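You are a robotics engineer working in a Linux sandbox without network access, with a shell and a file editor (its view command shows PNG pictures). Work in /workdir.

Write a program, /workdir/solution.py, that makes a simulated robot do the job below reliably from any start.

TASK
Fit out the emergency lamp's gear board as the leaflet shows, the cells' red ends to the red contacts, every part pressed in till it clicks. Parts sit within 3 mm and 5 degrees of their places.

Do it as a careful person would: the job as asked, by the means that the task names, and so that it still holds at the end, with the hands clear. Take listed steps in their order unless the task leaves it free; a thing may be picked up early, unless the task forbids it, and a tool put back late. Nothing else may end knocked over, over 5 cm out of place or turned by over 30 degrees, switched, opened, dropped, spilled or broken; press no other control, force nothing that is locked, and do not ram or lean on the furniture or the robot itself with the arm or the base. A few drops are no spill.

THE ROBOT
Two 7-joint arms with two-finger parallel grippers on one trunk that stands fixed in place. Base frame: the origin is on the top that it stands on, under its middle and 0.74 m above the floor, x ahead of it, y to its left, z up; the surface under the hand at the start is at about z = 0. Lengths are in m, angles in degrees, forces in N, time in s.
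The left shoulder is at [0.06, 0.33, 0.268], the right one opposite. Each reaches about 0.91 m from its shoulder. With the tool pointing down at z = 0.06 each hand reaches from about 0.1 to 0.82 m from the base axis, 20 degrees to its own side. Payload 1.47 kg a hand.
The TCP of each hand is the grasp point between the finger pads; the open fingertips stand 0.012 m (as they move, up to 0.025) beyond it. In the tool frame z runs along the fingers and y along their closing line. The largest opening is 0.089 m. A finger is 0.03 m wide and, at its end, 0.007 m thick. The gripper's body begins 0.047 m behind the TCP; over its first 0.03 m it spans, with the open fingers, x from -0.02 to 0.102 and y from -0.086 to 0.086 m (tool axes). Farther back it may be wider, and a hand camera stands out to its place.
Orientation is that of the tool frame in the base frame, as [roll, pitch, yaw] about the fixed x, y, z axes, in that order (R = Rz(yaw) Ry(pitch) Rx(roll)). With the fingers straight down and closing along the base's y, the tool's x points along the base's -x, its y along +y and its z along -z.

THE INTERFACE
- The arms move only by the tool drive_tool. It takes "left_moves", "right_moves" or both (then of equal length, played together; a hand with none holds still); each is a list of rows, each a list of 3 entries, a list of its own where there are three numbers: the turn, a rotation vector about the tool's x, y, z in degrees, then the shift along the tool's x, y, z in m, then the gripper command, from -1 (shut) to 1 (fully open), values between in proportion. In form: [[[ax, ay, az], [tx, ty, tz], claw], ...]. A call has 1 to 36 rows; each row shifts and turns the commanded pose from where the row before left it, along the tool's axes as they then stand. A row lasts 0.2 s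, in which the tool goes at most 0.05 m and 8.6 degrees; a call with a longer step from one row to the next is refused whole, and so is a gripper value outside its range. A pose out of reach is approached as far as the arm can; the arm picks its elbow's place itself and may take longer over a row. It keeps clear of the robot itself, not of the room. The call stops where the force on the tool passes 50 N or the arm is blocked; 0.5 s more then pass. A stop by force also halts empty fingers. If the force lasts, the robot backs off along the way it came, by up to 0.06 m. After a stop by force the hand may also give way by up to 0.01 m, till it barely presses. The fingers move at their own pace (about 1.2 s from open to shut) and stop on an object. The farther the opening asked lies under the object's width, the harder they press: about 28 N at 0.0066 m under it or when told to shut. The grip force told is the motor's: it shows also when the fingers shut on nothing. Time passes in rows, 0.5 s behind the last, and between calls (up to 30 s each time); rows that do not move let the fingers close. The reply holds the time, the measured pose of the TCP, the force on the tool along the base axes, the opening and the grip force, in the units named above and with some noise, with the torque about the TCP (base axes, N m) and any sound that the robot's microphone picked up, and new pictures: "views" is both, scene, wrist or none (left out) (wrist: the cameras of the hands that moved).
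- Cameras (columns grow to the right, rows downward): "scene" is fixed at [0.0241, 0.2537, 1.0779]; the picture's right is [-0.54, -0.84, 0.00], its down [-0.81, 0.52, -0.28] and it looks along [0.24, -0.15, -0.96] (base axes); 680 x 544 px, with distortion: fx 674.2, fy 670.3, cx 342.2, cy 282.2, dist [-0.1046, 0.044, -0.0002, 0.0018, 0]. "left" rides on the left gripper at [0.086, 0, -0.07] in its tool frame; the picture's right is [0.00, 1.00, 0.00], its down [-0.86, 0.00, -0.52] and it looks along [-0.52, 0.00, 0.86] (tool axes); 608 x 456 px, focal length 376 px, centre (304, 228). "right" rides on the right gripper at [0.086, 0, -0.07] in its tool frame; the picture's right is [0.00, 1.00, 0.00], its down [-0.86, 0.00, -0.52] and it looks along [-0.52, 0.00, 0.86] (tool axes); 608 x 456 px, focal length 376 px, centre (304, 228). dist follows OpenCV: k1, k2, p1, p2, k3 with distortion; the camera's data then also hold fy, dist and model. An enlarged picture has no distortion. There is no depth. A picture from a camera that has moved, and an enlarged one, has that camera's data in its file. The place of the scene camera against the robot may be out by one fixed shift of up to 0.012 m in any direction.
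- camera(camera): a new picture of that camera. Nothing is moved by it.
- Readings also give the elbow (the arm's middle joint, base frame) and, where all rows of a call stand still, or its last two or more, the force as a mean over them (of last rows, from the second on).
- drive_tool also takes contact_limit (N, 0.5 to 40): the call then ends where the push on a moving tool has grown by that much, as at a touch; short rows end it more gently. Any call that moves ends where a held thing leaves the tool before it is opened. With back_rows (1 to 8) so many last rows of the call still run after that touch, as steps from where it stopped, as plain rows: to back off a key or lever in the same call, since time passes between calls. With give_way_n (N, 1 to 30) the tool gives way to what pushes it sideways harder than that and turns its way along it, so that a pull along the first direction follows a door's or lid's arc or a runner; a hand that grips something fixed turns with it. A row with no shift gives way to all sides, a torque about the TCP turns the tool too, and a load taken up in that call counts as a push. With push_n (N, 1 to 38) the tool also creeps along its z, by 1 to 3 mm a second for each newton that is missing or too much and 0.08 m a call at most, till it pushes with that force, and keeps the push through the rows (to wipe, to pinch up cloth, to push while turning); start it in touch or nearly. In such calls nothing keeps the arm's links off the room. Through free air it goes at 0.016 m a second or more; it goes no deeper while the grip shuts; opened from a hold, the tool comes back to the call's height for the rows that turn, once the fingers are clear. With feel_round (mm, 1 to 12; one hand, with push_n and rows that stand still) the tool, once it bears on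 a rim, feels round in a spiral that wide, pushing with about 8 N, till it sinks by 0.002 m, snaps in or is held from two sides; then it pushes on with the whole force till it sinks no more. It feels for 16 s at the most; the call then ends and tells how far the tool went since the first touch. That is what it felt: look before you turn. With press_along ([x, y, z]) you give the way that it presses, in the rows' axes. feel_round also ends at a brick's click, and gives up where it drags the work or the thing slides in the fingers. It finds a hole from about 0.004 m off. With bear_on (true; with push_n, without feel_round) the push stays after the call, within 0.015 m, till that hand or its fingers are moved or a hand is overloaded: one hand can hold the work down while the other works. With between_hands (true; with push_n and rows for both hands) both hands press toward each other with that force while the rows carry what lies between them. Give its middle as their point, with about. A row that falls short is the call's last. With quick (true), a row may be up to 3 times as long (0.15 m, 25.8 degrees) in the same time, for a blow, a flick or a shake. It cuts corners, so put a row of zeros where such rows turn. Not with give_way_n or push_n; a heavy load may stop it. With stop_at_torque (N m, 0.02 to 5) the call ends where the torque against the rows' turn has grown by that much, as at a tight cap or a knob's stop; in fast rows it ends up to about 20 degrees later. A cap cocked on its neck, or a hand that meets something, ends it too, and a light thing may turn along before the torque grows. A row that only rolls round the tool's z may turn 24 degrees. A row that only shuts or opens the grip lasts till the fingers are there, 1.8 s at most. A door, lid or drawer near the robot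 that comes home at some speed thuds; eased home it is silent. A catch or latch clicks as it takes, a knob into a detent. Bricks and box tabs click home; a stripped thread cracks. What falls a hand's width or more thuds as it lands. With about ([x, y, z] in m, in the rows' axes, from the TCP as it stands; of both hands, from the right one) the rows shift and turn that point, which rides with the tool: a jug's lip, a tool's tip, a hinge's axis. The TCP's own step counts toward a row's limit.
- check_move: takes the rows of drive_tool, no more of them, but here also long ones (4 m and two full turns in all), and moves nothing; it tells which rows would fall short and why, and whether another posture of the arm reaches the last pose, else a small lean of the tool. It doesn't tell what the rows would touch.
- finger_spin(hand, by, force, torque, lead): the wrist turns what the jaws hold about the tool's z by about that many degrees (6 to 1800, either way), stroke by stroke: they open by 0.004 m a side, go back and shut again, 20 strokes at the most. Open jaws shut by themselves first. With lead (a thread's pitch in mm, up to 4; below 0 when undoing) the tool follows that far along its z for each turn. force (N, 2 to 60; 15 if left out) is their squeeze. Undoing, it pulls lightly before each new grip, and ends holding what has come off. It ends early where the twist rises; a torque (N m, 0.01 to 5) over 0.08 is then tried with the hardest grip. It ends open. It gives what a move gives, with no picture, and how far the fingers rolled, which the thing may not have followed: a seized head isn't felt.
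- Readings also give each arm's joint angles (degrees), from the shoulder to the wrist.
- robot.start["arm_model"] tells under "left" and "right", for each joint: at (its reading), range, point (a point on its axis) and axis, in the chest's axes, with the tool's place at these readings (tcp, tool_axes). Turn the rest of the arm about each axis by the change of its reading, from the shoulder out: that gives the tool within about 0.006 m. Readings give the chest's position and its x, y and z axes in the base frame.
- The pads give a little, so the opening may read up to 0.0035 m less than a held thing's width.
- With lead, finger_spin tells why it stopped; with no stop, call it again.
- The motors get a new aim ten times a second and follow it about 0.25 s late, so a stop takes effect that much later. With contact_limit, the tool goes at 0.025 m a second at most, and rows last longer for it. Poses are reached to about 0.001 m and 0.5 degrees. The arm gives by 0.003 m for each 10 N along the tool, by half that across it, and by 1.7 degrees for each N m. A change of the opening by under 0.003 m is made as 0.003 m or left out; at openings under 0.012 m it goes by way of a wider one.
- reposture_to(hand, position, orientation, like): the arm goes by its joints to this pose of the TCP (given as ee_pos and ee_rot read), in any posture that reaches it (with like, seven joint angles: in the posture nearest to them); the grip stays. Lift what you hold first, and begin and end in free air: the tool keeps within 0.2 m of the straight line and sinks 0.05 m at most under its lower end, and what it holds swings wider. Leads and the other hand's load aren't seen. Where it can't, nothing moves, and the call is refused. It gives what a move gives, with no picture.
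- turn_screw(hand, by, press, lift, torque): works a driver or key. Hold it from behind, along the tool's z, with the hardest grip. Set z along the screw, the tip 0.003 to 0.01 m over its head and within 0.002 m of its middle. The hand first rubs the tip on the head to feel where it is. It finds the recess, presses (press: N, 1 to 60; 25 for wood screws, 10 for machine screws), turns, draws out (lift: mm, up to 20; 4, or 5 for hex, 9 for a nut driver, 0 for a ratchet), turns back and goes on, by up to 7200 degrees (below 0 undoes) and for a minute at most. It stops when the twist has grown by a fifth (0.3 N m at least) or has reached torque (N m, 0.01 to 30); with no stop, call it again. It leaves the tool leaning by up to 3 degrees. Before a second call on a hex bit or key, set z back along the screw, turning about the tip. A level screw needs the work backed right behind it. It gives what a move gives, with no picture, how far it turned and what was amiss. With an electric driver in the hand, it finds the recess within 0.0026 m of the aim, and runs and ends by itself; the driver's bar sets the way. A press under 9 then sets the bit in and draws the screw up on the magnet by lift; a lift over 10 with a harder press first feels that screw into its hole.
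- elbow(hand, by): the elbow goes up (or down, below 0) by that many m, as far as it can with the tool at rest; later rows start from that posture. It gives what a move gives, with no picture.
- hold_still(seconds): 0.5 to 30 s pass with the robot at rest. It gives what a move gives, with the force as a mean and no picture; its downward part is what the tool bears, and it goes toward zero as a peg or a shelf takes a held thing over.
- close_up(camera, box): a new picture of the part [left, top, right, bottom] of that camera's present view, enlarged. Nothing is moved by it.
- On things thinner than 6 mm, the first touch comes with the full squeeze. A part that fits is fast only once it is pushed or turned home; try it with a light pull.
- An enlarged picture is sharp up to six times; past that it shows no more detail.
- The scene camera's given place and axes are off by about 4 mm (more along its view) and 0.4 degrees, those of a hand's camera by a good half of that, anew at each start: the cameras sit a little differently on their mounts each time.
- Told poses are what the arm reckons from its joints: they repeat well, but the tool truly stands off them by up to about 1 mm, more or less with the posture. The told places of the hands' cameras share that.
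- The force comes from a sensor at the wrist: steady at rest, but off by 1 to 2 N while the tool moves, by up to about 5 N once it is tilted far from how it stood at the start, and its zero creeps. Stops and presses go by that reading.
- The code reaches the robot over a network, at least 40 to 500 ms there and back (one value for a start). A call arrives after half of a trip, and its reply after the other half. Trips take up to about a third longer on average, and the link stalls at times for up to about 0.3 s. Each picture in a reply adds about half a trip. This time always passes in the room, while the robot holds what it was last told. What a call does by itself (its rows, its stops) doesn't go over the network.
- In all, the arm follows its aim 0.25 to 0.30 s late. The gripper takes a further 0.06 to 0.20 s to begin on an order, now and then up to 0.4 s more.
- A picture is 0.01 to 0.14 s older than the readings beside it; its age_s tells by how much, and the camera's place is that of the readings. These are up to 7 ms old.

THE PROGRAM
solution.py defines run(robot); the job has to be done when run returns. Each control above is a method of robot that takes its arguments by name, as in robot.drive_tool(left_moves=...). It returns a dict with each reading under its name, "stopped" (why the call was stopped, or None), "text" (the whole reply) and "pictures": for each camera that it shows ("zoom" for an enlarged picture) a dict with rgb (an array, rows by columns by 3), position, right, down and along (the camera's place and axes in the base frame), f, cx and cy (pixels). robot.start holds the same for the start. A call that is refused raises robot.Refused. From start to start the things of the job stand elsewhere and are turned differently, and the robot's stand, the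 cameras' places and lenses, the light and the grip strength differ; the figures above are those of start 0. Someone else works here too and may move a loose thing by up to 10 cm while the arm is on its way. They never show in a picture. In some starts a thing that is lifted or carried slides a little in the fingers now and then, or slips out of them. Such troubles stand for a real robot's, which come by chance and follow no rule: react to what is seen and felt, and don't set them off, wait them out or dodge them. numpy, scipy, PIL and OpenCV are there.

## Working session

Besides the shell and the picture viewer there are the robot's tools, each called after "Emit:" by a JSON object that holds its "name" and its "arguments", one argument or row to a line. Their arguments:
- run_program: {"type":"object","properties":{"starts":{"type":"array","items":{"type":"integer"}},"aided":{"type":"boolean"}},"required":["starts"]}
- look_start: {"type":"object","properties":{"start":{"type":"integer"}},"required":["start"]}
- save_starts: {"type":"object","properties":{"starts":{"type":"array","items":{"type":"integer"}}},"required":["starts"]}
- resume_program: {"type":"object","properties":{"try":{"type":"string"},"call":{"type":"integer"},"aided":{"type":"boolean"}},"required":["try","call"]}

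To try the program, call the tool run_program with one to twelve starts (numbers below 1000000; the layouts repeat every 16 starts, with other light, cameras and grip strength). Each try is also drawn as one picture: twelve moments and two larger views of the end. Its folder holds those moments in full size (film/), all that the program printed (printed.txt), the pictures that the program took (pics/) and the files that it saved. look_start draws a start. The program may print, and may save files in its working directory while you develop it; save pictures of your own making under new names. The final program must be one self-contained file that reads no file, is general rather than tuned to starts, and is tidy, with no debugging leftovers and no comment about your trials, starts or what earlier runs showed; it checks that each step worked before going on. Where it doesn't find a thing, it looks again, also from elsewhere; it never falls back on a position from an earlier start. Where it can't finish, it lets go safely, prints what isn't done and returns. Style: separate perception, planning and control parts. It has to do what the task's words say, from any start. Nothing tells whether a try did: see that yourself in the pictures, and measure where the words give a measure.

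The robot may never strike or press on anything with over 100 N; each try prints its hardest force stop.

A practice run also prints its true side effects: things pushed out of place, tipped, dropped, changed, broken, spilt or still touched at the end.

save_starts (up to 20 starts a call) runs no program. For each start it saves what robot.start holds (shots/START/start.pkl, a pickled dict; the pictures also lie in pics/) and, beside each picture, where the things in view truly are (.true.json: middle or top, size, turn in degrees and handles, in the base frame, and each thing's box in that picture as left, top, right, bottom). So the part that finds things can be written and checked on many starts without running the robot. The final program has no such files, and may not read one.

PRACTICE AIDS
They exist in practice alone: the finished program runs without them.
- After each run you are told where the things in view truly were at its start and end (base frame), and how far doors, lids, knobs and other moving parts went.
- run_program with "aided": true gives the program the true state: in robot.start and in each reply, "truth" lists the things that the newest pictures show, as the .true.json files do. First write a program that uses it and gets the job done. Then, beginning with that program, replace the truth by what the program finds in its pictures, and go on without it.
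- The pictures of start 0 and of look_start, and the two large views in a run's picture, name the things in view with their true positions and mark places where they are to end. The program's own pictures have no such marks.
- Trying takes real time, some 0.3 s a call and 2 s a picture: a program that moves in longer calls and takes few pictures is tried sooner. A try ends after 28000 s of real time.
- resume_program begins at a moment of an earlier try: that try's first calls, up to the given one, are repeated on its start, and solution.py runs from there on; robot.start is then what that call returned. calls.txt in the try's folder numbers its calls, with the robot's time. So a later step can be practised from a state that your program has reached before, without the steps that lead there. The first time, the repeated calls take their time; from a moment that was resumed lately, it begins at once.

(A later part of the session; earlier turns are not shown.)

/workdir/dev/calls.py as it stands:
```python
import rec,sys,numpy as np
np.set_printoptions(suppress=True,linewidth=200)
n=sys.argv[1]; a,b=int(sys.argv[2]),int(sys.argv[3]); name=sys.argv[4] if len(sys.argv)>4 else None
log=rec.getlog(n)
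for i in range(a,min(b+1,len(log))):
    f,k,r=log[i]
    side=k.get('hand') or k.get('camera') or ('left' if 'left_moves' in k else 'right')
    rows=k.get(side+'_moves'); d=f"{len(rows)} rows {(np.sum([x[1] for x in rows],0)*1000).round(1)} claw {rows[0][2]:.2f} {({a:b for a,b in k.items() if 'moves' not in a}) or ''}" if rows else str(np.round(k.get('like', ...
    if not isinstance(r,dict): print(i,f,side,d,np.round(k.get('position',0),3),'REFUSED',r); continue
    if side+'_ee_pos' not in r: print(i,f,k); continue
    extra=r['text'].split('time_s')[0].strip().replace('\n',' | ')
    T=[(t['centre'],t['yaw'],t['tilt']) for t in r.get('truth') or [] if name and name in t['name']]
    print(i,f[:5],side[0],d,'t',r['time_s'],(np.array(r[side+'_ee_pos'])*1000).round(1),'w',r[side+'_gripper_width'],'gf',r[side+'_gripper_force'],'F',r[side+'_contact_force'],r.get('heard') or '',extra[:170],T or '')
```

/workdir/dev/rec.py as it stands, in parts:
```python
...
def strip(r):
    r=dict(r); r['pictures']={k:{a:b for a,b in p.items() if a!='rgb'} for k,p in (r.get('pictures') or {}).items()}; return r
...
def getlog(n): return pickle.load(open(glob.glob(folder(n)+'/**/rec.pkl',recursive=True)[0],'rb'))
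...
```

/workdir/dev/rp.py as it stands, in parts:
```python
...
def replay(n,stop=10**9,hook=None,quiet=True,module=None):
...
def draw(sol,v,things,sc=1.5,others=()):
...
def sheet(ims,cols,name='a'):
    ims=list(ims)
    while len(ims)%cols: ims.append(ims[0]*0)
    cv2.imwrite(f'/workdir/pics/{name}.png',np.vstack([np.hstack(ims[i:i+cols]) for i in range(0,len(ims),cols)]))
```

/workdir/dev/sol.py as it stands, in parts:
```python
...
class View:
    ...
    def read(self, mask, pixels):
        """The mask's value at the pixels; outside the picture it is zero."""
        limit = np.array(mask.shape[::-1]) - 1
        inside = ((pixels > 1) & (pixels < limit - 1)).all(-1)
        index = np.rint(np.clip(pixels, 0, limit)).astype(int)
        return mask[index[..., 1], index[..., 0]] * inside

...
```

```bash
cd /workdir && cat src/33_fallen.py; cd dev; cat > _a.py <<'E'
import rp, pickle, numpy as np, time
sol,job,fits=rp.replay('32.21',stop=556)
ims=[]
for c in (525,546):
    F=[f for f in fits if f[0]==c and not f[2].kind.is_board]
    print(c,len(F),[round(f[3].trust,2) for f in F])
    best=max(F,key=lambda f:f[3].trust)
    ims+= [rp.draw(sol,F[0][1],[F[0][3]],1.2),rp.draw(sol,best[1],[best[3]],1.2)]
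rp.sheet(ims,2)
E
python _a.py
```

```text
# =============================================================================
# Perception: a fallen part, which may lie anyhow
# =============================================================================

QUARTER_TURNS = np.array([make_pose(rotation, (0, 0, 0)) for rotation in Rotation.create_group("O")])


class Evidence:
    """What a view says for and against a part's colours, once the known things are accounted for."""

    def __init__(self, view, kind, others):
        self.view, self.heights = view, np.zeros(view.free.shape)
        painted = np.full(view.free.shape, "", "U6")
        for other in others:
            into = inverse(other.pose)
            for solid in other.kind.shape.solids:
                rows, columns = np.nonzero(view.outline([solid], other.pose, 0))
                ends = apply(into, view.on_level(np.c_[columns, rows], 0.0))
                heights = view.eye[2] * (1 - solid.entry(apply(into, view.eye), ends))
                nearer = heights > self.heights[rows, columns]
                self.heights[rows[nearer], columns[nearer]] = heights[nearer]
                painted[rows[nearer], columns[nearer]] = solid.colour

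        self.votes = {colour: self._votes(colour, painted) for colour in sorted(set(kind.shape.close_colours))}

    def _votes(self, colour, painted):
        """For each pixel: up to 1 where the colour shows and nothing known accounts for it, and -1 where it doesn't show."""
        masks = self.view.masks
        if colour == "black":
            body = masks["black"] & ~masks["white"]
            patches = [(body & ~masks["grey"], 0.3), (body & masks["grey"], 1.0)]  # what is only dark may be a shadow
        elif colour == "grey":
            patches = [(ndimage.binary_dilation(masks["white"], iterations=2), np.where(painted == "white", 0.5, 1.0))]
        else:
            patches = [(masks[colour], 1.0)]
        unknown = ~ndimage.binary_dilation(np.isin(painted, ("white", "grey") if colour == "white" else colour), iterations=3)
        votes = np.full(painted.shape, -1.0)
        for shown, weight in patches:
            new = shown & unknown & self.view.free
            votes = np.where(shown, weight * (new & ~large_patches(new, 15000)), votes)
        return votes * self.view.free

    def support(self, kind, poses):
        """For each pose, the share of the part's outline that has its colours, less the share that has others."""
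        every = max(len(kind.shape.close_spots) // 200, 1)
        spots, colours = kind.shape.close_spots[::every], kind.shape.close_colours[::every]
        points = apply(poses, spots[:, 0])
        pixels = self.view.project(points)
        unhidden = points[..., 2] > self.view.read(self.heights, pixels) - 1 * MM
        areas = facing_areas(self.view, spots, poses) * unhidden / (len(spots) / 4)
        return sum((areas[:, colours == colour] * self.view.read(votes, pixels[:, colours == colour])).sum(1)
                   for colour, votes in self.votes.items())


class FallenSearch:
    """Seeks a part near where it was lost, in views from several sides: first by its colours, then by its edges."""

    def __init__(self, views, lost, others):
        self.views, self.lost, self.kind, self.others = views, lost, lost.kind, others
        self.board = next(other for other in others if other.kind.is_board)
        self.evidence = [Evidence(view, lost.kind, others) for view in views]
        self.random = np.random.default_rng(0)

    def best(self):
        """The part, or None."""
        rough, _ = self._climbed(self._first_guesses(), [5] * 3)
        rough, _ = self._climbed(rough[:8], [4, 3, 3, 2, 2])
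        poses, scores = self._climbed(np.r_[rough[0] @ QUARTER_TURNS, rough[1:3]], [3, 3, 2, 2, 1])
        seats = [raised(self.board.pose @ seat.pose, 1 * MM) for seat in SEATS if seat.kind is self.kind]
        best = self._sharpest([*poses[scores > scores[0] - 0.2][:14], *seats])
        tips = [best.pose @ turn(axis, angle * DEG) for axis in "xyz" for angle in (-18, 18)]
        best = self._sharpest([best.pose, squared(best.pose), *tips])
        if best.pose[2, 2] < 0 and not self.kind.has_top:
            best.pose = best.pose @ UPSIDE_DOWN
        note("fallen", scores[0].round(2), round(best.trust, 2), round(self._support(best.pose[None])[0], 2))
        return best if best.trust > 0.5 and self._support(best.pose[None])[0] > 0.05 else None

    def _support(self, poses):
        corners = apply(poses, self.kind.shape.solids[0].corners)
        over_board = self.board.kind.shape.solids[0].distance(apply(inverse(self.board.pose), corners) * [1, 1, 0] + [0, 0, 5 * MM]) < 0
        sunk = np.maximum((over_board * BOARD_TOP * MM - corners[..., 2]).max(-1) - 1 * MM, 0)
        far = np.maximum(norm((place_of(poses) - self.lost.place)[:, :2]) - 0.06, 0)
        return np.mean([each.support(self.kind, poses) for each in self.evidence], 0) - 30 * sunk - 2 * far

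    def _first_guesses(self):
        """Poses straight under where it was lost, and the best of many that put a colour of it on a patch."""
        shape = self.kind.shape
        guesses = list(raised(self.lost.pose, np.array([0.015, 0.028, 0.04]) - self.lost.place[2]))
        for each in self.evidence:
            for colour, votes in each.votes.items():
                patches = [(centre, area) for centre, area in blobs(votes > 0.4)
                           if norm((each.view.on_level(centre, 0.02) - self.lost.place)[:2]) < 0.14]
                for centre, _ in sorted(patches, key=lambda patch: -patch[1])[:3]:
                    poses = shift(*each.view.on_level(np.tile(centre, (400, 1)), self.random.uniform(0.005, 0.055, 400)).T)
                    poses[:, :3, :3] = Rotation.random(400, random_state=self.random).as_matrix()
                    poses = poses @ shift(*-shape.close_spots[shape.close_colours == colour, 0].mean(0))
                    guesses += list(poses[np.argsort(-self._support(poses))[:2]])
        return np.array(guesses)

    def _climbed(self, poses, spreads):
        """The poses, each improved by random steps of up to so many millimetres, with their support; the best first."""
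        size = self.kind.shape.size
        levers = np.maximum(np.sqrt(size @ size - size ** 2) / 3, 8 * MM)
        for spread in spreads:
            steps = self.random.normal(size=(len(poses), 30, 6)) * self.random.uniform(0, spread * MM, (len(poses), 30, 1))
            steps[:, 0] = 0
            nudges = shift(*np.moveaxis(steps[..., :3], -1, 0))
            nudges[..., :3, :3] = Rotation.from_rotvec(steps[..., 3:].reshape(-1, 3) / levers).as_matrix().reshape(-1, 30, 3, 3)
            trials = poses[:, None] @ nudges
            scores = self._support(trials.reshape(-1, 4, 4)).reshape(len(poses), -1)
            poses = trials[np.arange(len(poses)), scores.argmax(1)]
        order = np.argsort(-scores.max(1))
        return poses[order], scores.max(1)[order]

    def _sharpest(self, poses):
        """Of the parts fitted from these poses, the one that the views bear out best; upright wins a tie."""
        rivals = []
        for pose in poses:
            seen = fit(self.views, Thing(self.kind, pose), leeway(3, 3, 8, 8), 2.5 * MM, self.others)
            trusts = sorted(agreement(view, seen, self.others) for view in self.views)
            merit = np.mean(trusts) + 0.5 * self._support(seen.pose[None])[0] + 0.02 * seen.pose[2, 2]
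            rivals.append((merit, replace(seen, trust=np.mean(trusts[-2:]))))
        return max(rivals, key=lambda rival: rival[0])[1]


525 30 [np.float64(0.84), np.float64(0.31), np.float64(0.34), np.float64(0.52), np.float64(0.64), np.float64(0.66), np.float64(0.67), np.float64(0.41), np.float64(0.56), np.float64(0.58), np.float64(0.82), np.float64(0.98), np.float64(0.64), np.float64(0.45), np.float64(0.5), np.float64(0.55), np.float64(0.4), np.float64(0.35), np.float64(0.43), np.float64(0.83), np.float64(0.43), np.float64(0.77), np.float64(0.22), np.float64(0.42), np.float64(0.67), np.float64(0.35), np.float64(0.23), np.float64(0.22), np.float64(1.0), np.float64(0.7)]
546 30 [np.float64(0.82), np.float64(0.31), np.float64(0.44), np.float64(0.35), np.float64(0.51), np.float64(0.82), np.float64(0.59), np.float64(0.41), np.float64(0.63), np.float64(0.37), np.float64(0.64), np.float64(0.82), np.float64(0.7), np.float64(0.54), np.float64(0.44), np.float64(0.61), np.float64(0.23), np.float64(0.26), np.float64(0.37), np.float64(0.42), np.float64(0.3), np.float64(0.42), np.float64(0.21), np.float64(0.38), np.float64(0.43), np.float64(0.4), np.float64(0.32), np.float64(0.24), np.float64(0.96), np.float64(0.5)]
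```

View /workdir/pics/a.png

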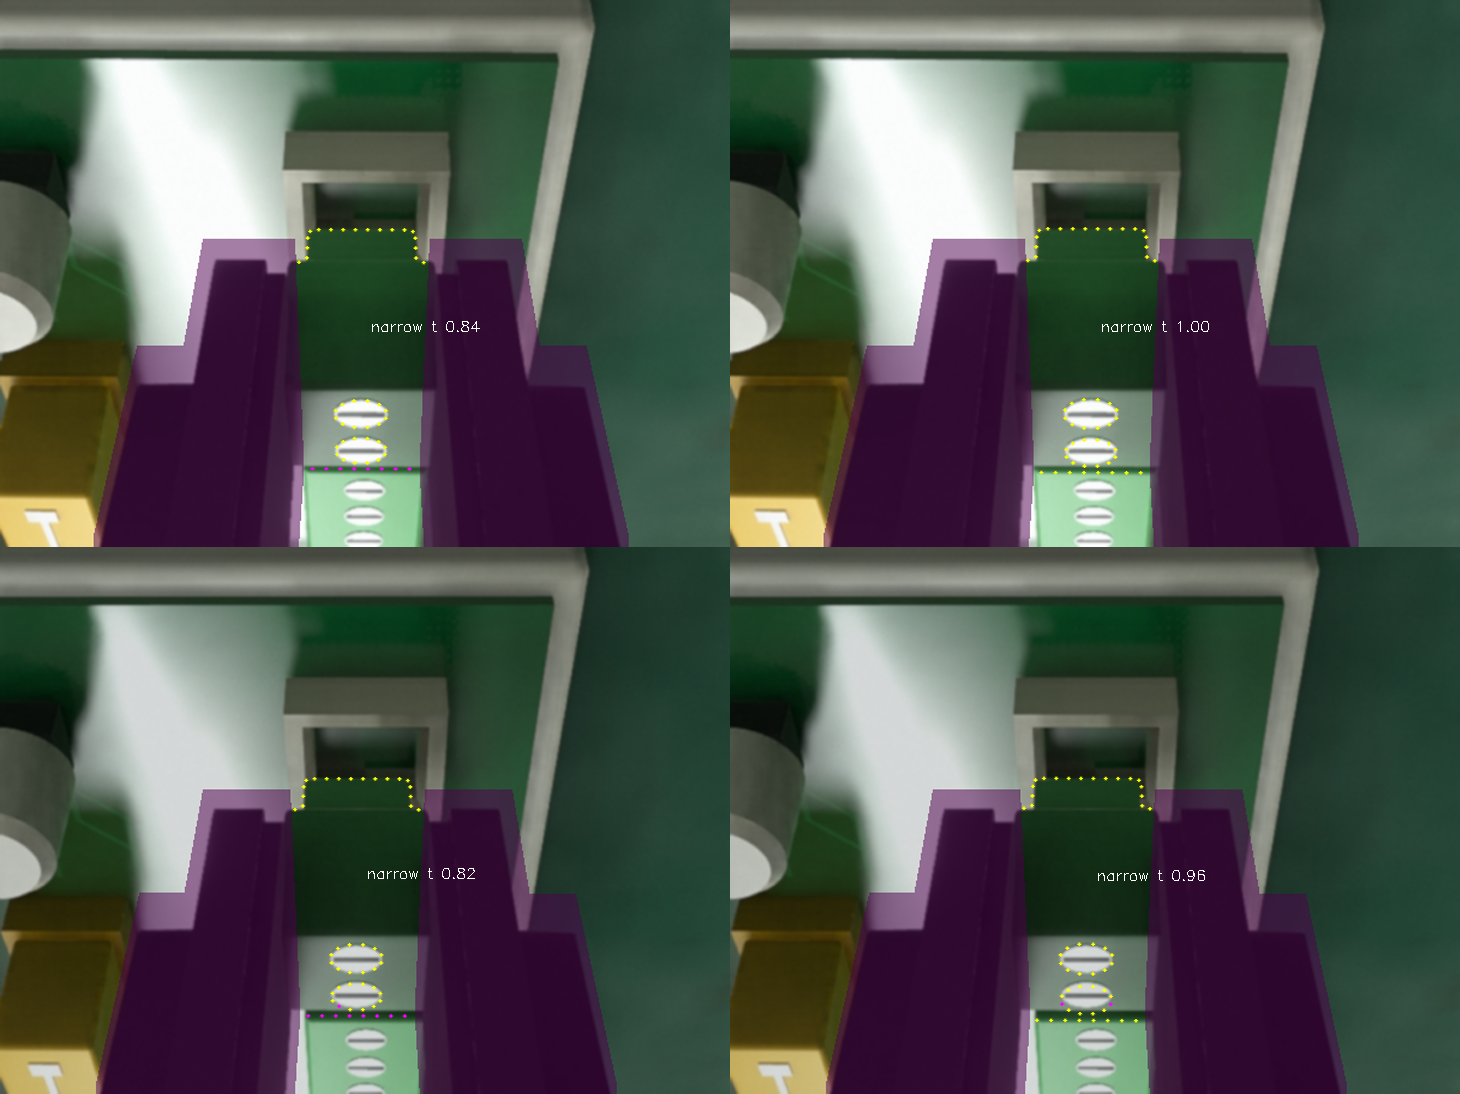

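```bash
cd /workdir && python - <<'E'
import glob,re
for f in sorted(glob.glob('runs/0[23][0-9]_*/notes.txt')):
    L=open(f).read().split('\n'); step=0
    for a,b in zip(L,L[1:]):
        if 'is home' in a: step+=1
        if ' refit ' in a and ' rival ' in b:
            s=float(a.split()[2]); r=float(b.split()[2])
            if r>max(s+0.12,0.5): print(f[5:-10],step,a.strip(),'|',' '.join(b.split()[1:]))
E
```

```text
027_start16 9 375 refit 0.66 [ 0.2 -0.2  0.3 -0.  -0.  -0. ] | rival 0.81 [ 1.3 -0.8 -1. 4.9 8.6 0. ]
027_start16 9 378 refit 0.37 [ 0.1 -0.   0.2 -0.  -0.1  0. ] | rival 0.59 [ -2.3 1.4 1.7 -6.3 -10.8 -0. ]
027_start16 12 470 refit 0.67 [-0.  -0.   0.1  0.  -0.2 -0. ] | rival 0.81 [-0.2 -0. 0.4 0.1 -1. -0.1]
027_start19 6 261 refit 0.39 [-0.  -0.  -0.1  0.   0.   0. ] | rival 0.98 [-2.6 -0.1 -0.3 -0.2 -2.6 0.1]
027_start25 12 490 refit 0.67 [ 0.3  0.   0.  -0.  -1.1 -0. ] | rival 0.8 [ 0.9 0. 0.5 -0.1 -1.9 0. ]
027_start7 1 71 refit 0.74 [ 0.1  0.2 -0.2  0.6  0.1  0.1] | rival 0.91 [ 0.3 1.4 -0.8 14.6 0.2 0.4]
027_start7 4 229 refit 0.8 [-0.3  0.  -0.2  0.   0.1  0.1] | rival 0.95 [-0.9 0.2 -3.7 -0. 2.3 0.1]
032_start15 4 238 refit 0.84 [ 0.3  0.   0.   0.   1.9 -0. ] | rival 0.97 [-0.4 -0.1 -2.6 -0.1 0.2 -0.3]
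032_start17 4 176 refit 0.78 [-0.1 -0.2  0.1 -0.  -0.1 -0. ] | rival 0.99 [-3.1 -0.2 0.8 0. -0.6 0. ]
032_start21 5 257 refit 0.39 [ 0.2  0.1 -0.2 -0.  -0.6 -0. ] | rival 0.95 [-0.9 0.1 -3.4 -0. -0.1 0. ]
032_start21 6 289 refit 0.57 [-0.6 -0.4  0.3 -0.8  0.1 -4.2] | rival 0.7 [-3.6 0.1 -3.7 0.3 1.8 -6.8]
032_start21 12 525 refit 0.84 [-0.2 -0.   0.1 -0.  -0.1  0. ] | rival 1.0 [-2.4 -0. 1.6 -0. -1.7 0. ]
032_start21 12 546 refit 0.82 [-0.1  0.  -0.1  0.   0.6  0. ] | rival 0.96 [-2.3 0.1 1.6 0.1 -1. 0. ]
032_start26 10 403 refit 0.23 [-0.  -0.1  0.   0.  -0.4  0. ] | rival 0.95 [-0.7 0. -3.3 -0.1 -0.4 -0. ]
032_start32 4 173 refit 0.77 [ 0.1 -0.2 -0.2  0.1 -0.  -0.1] | rival 0.99 [ 3.1 -0.2 0.5 0.2 0.5 0.1]
032_start35 12 492 refit 0.77 [ 0.2  0.   0.  -0.  -0.9 -0. ] | rival 0.95 [ 0.3 0. 0.2 -0. -1.3 -0. ]
032_start60 4 179 refit 0.84 [ 0.1 -0.1 -0.6  0.1  2.3 -0.1] | rival 1.0 [ 0.3 -0. -3.8 0. 0.3 -0.1]
032_start60 12 476 refit 0.31 [-0.1 -0.   0.2 -0.  -0.3 -0. ] | rival 0.81 [ 1.2 0. -1. 0. 0.7 0.1]
```

```bash
cd /workdir/dev && python calls.py 32.26 453 480 narrow | cut -c1-220; python - <<'E'
from rec import *
l=getlog('32.26'); print(l[460][2]['text'][-900:]); print(l[460][1])
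l=getlog('32.17'); 
for i in (352,353): print(l[i][1], l[i][2]['text'][:1500])
E
```

```text
453 drive l 1 rows [0. 0. 0.] claw -1.00 {'views': 'wrist'} t 648.9 [240.3  49.7 102.2] w 0.0 gf 22.1 F [-0.2, 1.0, -0.7]   [([0.173, -0.376, 0.015], -94.0, 0)]
454 repos l [ 59.  13.   6. 114.   2.  53.   5.] t 655.1 [ 268.8 -139.6  148.4] w 0.0 gf 22.6 F [-0.8, 0.8, -0.3]   [([0.173, -0.376, 0.015], -94.0, 0)]
455 repos l [70. 40.  3. 74.  1. 66. 41.] t 656.8 [ 252.6 -290.3  139.5] w 0.0 gf 22.4 F [0.1, 1.0, -0.4]   [([0.173, -0.376, 0.015], -94.0, 0)]
456 repos l [80. 68. -0. 34.  0. 79. 76.] t 658.5 [ 179.1 -376.6   93.3] w 0.0 gf 22.6 F [-0.2, 0.7, -0.3]   [([0.173, -0.376, 0.015], -94.0, 0)]
457 drive l 1 rows [0. 0. 0.] claw -0.31  t 660.0 [ 179.2 -376.7   92.7] w 0.0308 gf 0.1 F [-0.1, 0.4, -0.6]   [([0.173, -0.376, 0.015], -94.0, 0)]
458 drive l 1 rows [0. 0. 0.] claw -0.31 {'views': 'wrist'} t 660.9 [ 179.2 -376.7   92.8] w 0.0308 gf 0.1 F [-0.1, 0.6, -0.7]   [([0.173, -0.376, 0.015], -94.0, 0)]
459 drive l 1 rows [-0.  -0.1 -0.2] claw -0.31  t 662.6 [ 179.3 -376.8   92.8] w 0.0308 gf 0.0 F [-0.2, 0.7, -0.7]   [([0.173, -0.376, 0.015], -94.0, 0)]
460 drive l 3 rows [ 0.2  0.2 29.2] claw -0.31 {'contact_limit': 5} t 663.9 [ 179.4 -376.7   84.4] w 0.0308 gf 0.1 F [0.0, 0.7, -0.3]   [([0.173, -0.376, 0.015], -94.0, 0)]
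461 drive l 1 rows [-0.  -0.1 -8.5] claw -0.31  t 669.0 [ 179.5 -376.3   92.4] w 0.0308 gf 0.1 F [-0.4, 1.0, -0.8]   [([0.173, -0.376, 0.015], -94.0, 0)]
462 repos l [ 76.  72.  16.  26. -15.  84.  79.] t 670.4 [ 186.4 -376.5   92.9] w 0.0308 gf 0.0 F [-0.5, 0.8, -0.6]   [([0.173, -0.376, 0.015], -94.0, 0)]
463 drive l 1 rows [-0. -0.  0.] claw -0.31 {'views': 'wrist'} t 671.2 [ 186.  -376.5   93.2] w 0.0308 gf 0.1 F [-0.3, 0.7, -0.3]   [([0.173, -0.376, 0.015], -94.0, 0)]
464 drive l 1 rows [-0.2 -0.3 -0. ] claw -0.31  t 673.1 [ 185.5 -376.6   92.8] w 0.0308 gf 0.0 F [-0.6, 1.3, -0.6]   [([0.173, -0.376, 0.015], -94.0, 0)]
465 drive l 3 rows [-0.3  0.2 28.6] claw -0.31 {'contact_limit': 5} t 675.2 [ 185.1 -376.1   63.3] w 0.0308 gf 0.2 F [-0.1, 0.3, -0.8]   [([0.173, -0.376, 0.015], -94.0, 0)]
466 drive l 5 rows [-0.2 -0.  25. ] claw -0.31 {'contact_limit': 5} t 677.4 [ 186.2 -376.3   39.1] w 0.0308 gf 0.0 F [-0.3, 1.4, -0.3]   [([0.173, -0.376, 0.015], -94.0, 0)]
467 close_up {'camera': 'left', 'box': [222, 269, 391, 396]}
468 drive l 1 rows [ 0. -0.  0.] claw -1.00  t 679.1 [ 186.3 -376.4   39.6] w 0.0165 gf 27.4 F [-0.3, 0.8, -0.2]   [([0.173, -0.375, 0.015], -94.0, 0)]
469 drive l 2 rows [  0.2  -0.  -25. ] claw -1.00  t 680.2 [ 186.1 -376.2   64.2] w 0.0165 gf 27.9 F [-0.1, 1.0, -0.6]   [([0.173, -0.375, 0.04], -94.0, 0)]
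470 drive l 2 rows [  0.4  -0.3 -39.3] claw -1.00  t 681.5 [ 185.7 -375.9  103.5] w 0.0165 gf 28.5 F [-0.1, 1.1, -0.8]   [([0.173, -0.375, 0.079], -94.0, 1)]
471 reposture_to left [ 53.  48.  26.  59. -38.  78.  72.] [ 0.394 -0.269  0.184] REFUSED it found no way there; nothing moved
472 repos l [ 64.  57.  31.  53. -30.  75.  56.] t 683.5 [ 214.3 -352.1  130.2] w 0.0165 gf 28.2 F [-0.9, 1.0, -0.2]   [([0.205, -0.345, 0.105], -124.0, 3)]
473 repos l [ 55.  38.  16.  83. -15.  61.  28.] t 685.7 [ 313.2 -244.3  116.7] w 0.0165 gf 28.3 F [-0.3, 1.1, -0.6]   [([0.306, -0.234, 0.092], -138.0, 3)]
474 repos l [ 47.  19.   2. 114.  -1.  47.  -0.] t 687.2 [408.9 -60.3 103.2] w 0.0165 gf 27.6 F [-0.1, 0.8, -0.6]   [([0.4, -0.05, 0.079], -139.0, 1)]
475 drive l 23 rows [ 0.2 -0.  68. ] claw -1.00 {'contact_limit': 3} t 692.8 [408.7 -61.   35.5] w 0.0165 gf 27.6 F [-0.4, 0.4, -0.1]   [([0.4, -0.051, 0.011], -139.0, 1)]
476 drive l 1 rows [-0.  0.  0.] claw -0.52  t 693.9 [408.6 -61.   35.4] w 0.0216 gf 0.1 F [-0.5, 0.6, -0.5]   [([0.4, -0.051, 0.011], -139.0, 0)]
477 drive l 1 rows [-0.  0.  0.] claw -0.29  t 695.0 [408.7 -61.   35.4] w 0.0316 gf 0.2 F [-0.3, 0.6, -0.7]   [([0.4, -0.051, 0.011], -139.0, 0)]
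478 drive l 3 rows [ -0.2   0.  -57.1] claw -0.29  t 696.3 [408.  -60.7  92.2] w 0.0316 gf 0.0 F [-0.1, 0.7, -0.5]   [([0.4, -0.051, 0.011], -139.0, 0)]
479 drive l 1 rows [-0.  0.  0.] claw -0.29 {'views': 'wrist'} t 697.2 [408.1 -60.8  91.9] w 0.0316 gf 0.1 F [-0.2, 1.0, -0.8]   [([0.4, -0.051, 0.011], -139.0, 0)]
480 repos l [ 47.  18.   2. 117.  -0.  45. -90.] t 700.4 [400.2 -51.8  93. ] w 0.0316 gf 0.0 F [-0.4, 0.6, -0.5]   [([0.4, -0.051, 0.011], -139.0, 0)]
 663.9
left_ee_pos: [0.1794, -0.3767, 0.0844]
left_ee_rot: [-179.5, 0.3, -4.1]
left_contact_force: [0.0, 0.7, -0.3]
left_torque: [-0.09, -0.01, 0.0]
left_gripper_width: 0.0308
left_gripper_force: 0.1
left_joint angles: [80.6, 68.7, -0.9, 32.9, 1.0, 78.9, 76.0]
left_elbow: [0.108, 0.042, 0.325]
left hand out of reach, approached as far as the arm can: row 2 (row 2: the arm would meet the robot's body; short by 0.01 m and 0.0 degrees)
right_ee_pos: [0.2801, -0.3697, 0.5278]
right_ee_rot: [179.9, 0.0, 0.3]
right_contact_force: [-0.2, 0.7, -0.7]
right_torque: [-0.11, -0.05, 0.01]
right_gripper_width: 0.0
right_gripper_force: 22.4
right_joint angles: [-8.9, -33.1, -0.5, 94.4, -0.4, 118.6, -9.8]
right_elbow: [-0.055, -0.3131, 0.542]
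left joints allow a turn about the tool's z of: [70.0, -40.0]
chest position: [0.0002, 0.0, 0.2679]
chest axes: [[1.0, 0.0, 0.0], [0.0, 1.0, 0.0], [0.0, 0.0, 1.0]]
{'left_moves': [[[4.972458896736443e-17, -9.940970283820528e-17, -3.2493290682201503e-16], [7.494676645322662e-05, 8.001026246723386e-05, 0.009724049892658806], -0.3130630630630631], [[4.972458896736443e-17, -4.9715114944198773e-17, -1.119111262307698e-15], [7.494676645325438e-05, 8.001026246728937e-05, 0.009724049892658806], -0.3130630630630631], [[4.972458896736443e-17, -9.940970283820528e-17, -3.24932906822015e-16], [7.494676645322662e-05, 8.001026246723386e-05, 0.009724049892658806], -0.3130630630630631]], 'contact_limit': 5}
{'left_moves': [[[5.492654511732771e-31, -3.0611495837670147e-31, -1.7458359156369955e-16], [-0.0019506732634788915, 0.0006891741879456181, 0.0030000000000000027], -1.0], [[5.492654511732771e-31, -3.0611495837670147e-31, -1.7458359156369955e-16], [0.0, 0.0, 0.0], -1.0], [[5.492654511732771e-31, -3.0611495837670147e-31, -1.7458359156369955e-16], [0.0, 0.0, 0.0], -1.0]]} time_s: 589.5
left_ee_pos: [0.1639, 0.1526, 0.059]
left_ee_rot: [-179.5, -0.1, -94.2]
left_contact_force: [-0.3, 4.8, 17.6]
left_mean force: [-0.37, 4.77, 17.72]
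left_torque: [0.18, -0.04, 0.0]
left_gripper_width: 0.0
left_gripper_force: 22.2
left_joint angles: [45.5, -40.2, 23.6, 180.4, 23.4, 39.4, -48.7]
left_elbow: [-0.0621, 0.4242, 0.5229]
right_ee_pos: [0.2798, -0.3703, 0.5285]
right_ee_rot: [-180.0, 0.1, 0.3]
right_contact_force: [0.4, 0.6, -0.6]
right_mean force: [0.35, 0.61, -0.63]
right_torque: [-0.06, 0.07, -0.01]
right_gripper_width: 0.0
right_gripper_force: 22.0
right_joint angles: [-9.0, -32.9, -0.6, 94.1, -0.4, 118.9, -10.0]
right_elbow: [-0.054, -0.3131, 0.5431]
left joints allow a turn about the tool's z of: [130.0, 0.0]
chest position: [-0.0, 0.0001, 0.2681]
chest axes: [[1.0, 0.0, 0.0001], [0.0, 1.0, 0.0001], [-0.0001, -0.0001, 1.0]]
{'left_moves': [[[5.492654511732771e-31, -3.0611495837670147e-31, -1.7458359156369955e-16], [-0.0019089617407726522, 0.0006889250096823174, 0.0030000000000000096], -1.0], [[5.492654511732771e-31, -3.0611495837670147e-31, -1.7458359156369955e-16], [0.0, -2.7755575615628914e-17, 6.938893903907228e-18], -1.0], [[5.492654511732771e-31, -3.0611495837670147e-31, -1.7458359156369955e-16], [0.0, -2.7755575615628914e-17, 6.938893903907228e-18], -1.0]]} time_s: 590.6
left_ee_pos: [0.1639, 0.1526, 0.059]
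left_ee_rot: [-179.5, -0.1, -94.2]
left_contact_force: [-0.3, 4.6, 17.6]
left_torque: [0.21, -0.04, 0.01]
left_gripper_width: 0.0
left_gripper_force: 21.6
left_joint angles: [45.5, -40.2, 23.6, 180.4, 23.4, 39.4, -48.7]
left_elbow: [-0.0621, 0.4242, 0.5229]
left hand out of reach, approached as far as the arm can: row 1 (row 1: the arm would meet the robot's body; short by 0.004 m and 0.0 degrees)
right_ee_pos: [0.2798, -0.3703, 0.5285]
right_ee_rot: [-180.0, 0.1, 0.3]
right_contact_force: [0.4, 0.6, -0.7]
right_torque: [-0.08, 0.06, -0.01]
right_gripper_width: 0.0
right_gripper_force: 21.8
right_joint angles: [-9.0, -32.9, -0.6, 94.1, -0.4, 118.9, -10.0]
right_elbow: [-0.054, -0.3131, 0.5431]
left joints allow a turn about the tool's z of: [130.0, 0.0]
chest position: [-0.0, 0.0001, 0.2681]
chest axes: [[1.0, 0.0, 0.0001], [0.0, 1.0, 0.0001], [-0.0001, -0.0001, 1.0]]
```

```bash
cd /workdir/dev && cat guard.py g10.py; python guard.py | tail -3; python g10.py | tail -22 | cut -c1-220
```

```text
import rec,glob,pickle,sys,numpy as np,re
from sol import *
import sol
np.set_printoptions(suppress=True,linewidth=220)
ok=[];bad=[]
for d in sorted(glob.glob('/workdir/runs/*')):
    f=glob.glob(d+'/**/rec.pkl',recursive=True)
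    if not f: continue
    try: log=pickle.load(open(f[0],'rb'))
    except Exception as e: continue
    if 'arm_model' not in log[0][2]: continue
    start=log[0][2]; last=start
    for i,(fn,k,r) in enumerate(log):
        side=k.get('hand') or ('left' if 'left_moves' in k else 'right' if 'right_moves' in k else None)
        if not side: continue
        o='left' if side=='right' else 'right'
        if isinstance(r,str):
            if fn=='reposture_to' and 'like' in k: bad.append((d[14:],i,side,np.array(k['like'],float),np.array(last[o+'_joint angles']),'refused '+r[:40],np.array(last[side+'_joint angles'])))
            continue
        if side+'_joint angles' not in r: continue
        last=r
        m=re.search(r'out of reach.*',r['text'])
        (bad if m else ok).append((d[14:],i,side,np.array(r[side+'_joint angles']),np.array(r[o+'_joint angles']),m.group(0)[50:] if m else fn,r[side+'_gripper_width']))
pickle.dump((ok,bad,start),open('/workdir/data/guard.pkl','wb'))
print(len(ok))
seen=set()
for b in bad:
    key=(b[0],tuple(b[3].round(0)))
    if key in seen: continue
    seen.add(key); ch=Chain(b[2],start); print(b[0],b[1],b[2],b[3].round(0),(ch.tool(b[3]*DEG)[:3,3]*1000).round(),b[5][:110],b[6].round() if 'refused' in b[5] else '')
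from plib import *
class R:
    def __init__(s,n): s.start=pickle.load(open(f'/workdir/shots/{n}/start.pkl','rb'))
job=Job(R(4)); P=job.planner; b=job.bench; b.walls[:]=0.7,0.6
ok,bad,start=pickle.load(open('/workdir/data/guard.pkl','rb'))
A=dict(zip(SIDES,job.arms)); seen=set()
for x in bad:
    key=(x[0],tuple((x[3]/3).round(0)))
    if key in seen or 'start28' in x[0] and x[1]>400 or 'start20' in x[0] and x[1]>370: continue
    seen.add(key); a=A[x[2]]
    r=P.room(a,x[3][None]*DEG,finger_balls(0.0888 if "refused" in x[5] else x[6]),hand_floor=-1,other_joints=x[4]*DEG)[0]
    if r[3:6].min()>-0.002: print(x[0],x[1],x[2],x[3].round(0).astype(int),(a.chain.tool(x[3]*DEG)[:3,3]*1000).round(),(r[3:6]*1000).round(),x[5][:60])
rs=[]
for x in ok[::7]:
    a=A[x[2]]; rs.append(P.room(a,x[3][None]*DEG,finger_balls(x[6]),hand_floor=-1,other_joints=x[4]*DEG)[0][3:6])
print(np.percentile(np.array(rs)*1000,[0,0.1,0.5,2,10],axis=0))
032_start17 353 left [ 46. -40.  24. 180.  23.  39. -49.] [164. 153.  58.] w 1 (row 1: the arm would meet the robot's body; short by 0.004 m and 0.0 degrees) 
032_start26 460 left [81. 69. -1. 33.  1. 79. 76.] [ 180. -377.   85.] w 2 (row 2: the arm would meet the robot's body; short by 0.01 m and 0.0 degrees) 
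032_start26 471 left [ 53.  48.  26.  59. -38.  78.  72.] [ 394. -269.  184.] refused it found no way there; nothing moved [ 72.  76.  46.  22. -45.  89.  84.]
027_start20 357 left [105  56 -85 150  31 100 135] [161. 310.  94.] [ 77. 220.   4.] refused it found no way there; nothing moved
027_start20 359 left [106  71 -85 149  36 108 125] [161. 310.  94.] [ 36. 180.   4.] refused it found no way there; nothing moved
027_start20 360 left [103  35 -84 152  20  91 151] [161. 310.  94.] [157. 316.   4.] refused it found no way there; nothing moved
027_start20 362 left [107  86 -85 147  40 116 115] [161. 310.  94.] [  4. 168.   4.] refused it found no way there; nothing moved
027_start20 370 left [102  23 -85 152  14  88 161] [161. 309.  94.] [207. 378.   5.] refused it found no way there; nothing moved
032_start17 353 left [ 46 -40  24 180  23  39 -49] [164. 153.  59.] [ 92. 269.  15.] w 1 (row 1: the arm would meet the robot's body; short by 0.
032_start26 460 left [81 69 -1 33  1 79 76] [ 180. -377.   85.] [95.  5. 54.] w 2 (row 2: the arm would meet the robot's body; short by 0.
032_start26 471 left [ 53  48  26  59 -38  78  72] [ 394. -269.  184.] [173.  20.  54.] refused it found no way there; nothing moved
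[[-0.5833 -4.9529 -6.6015]
 [-0.2824 -1.0342  3.54  ]
 [ 0.6511  4.3881 13.4517]
 [21.4732 17.8546 24.744 ]
 [82.8576 61.6183 53.1759]]
```

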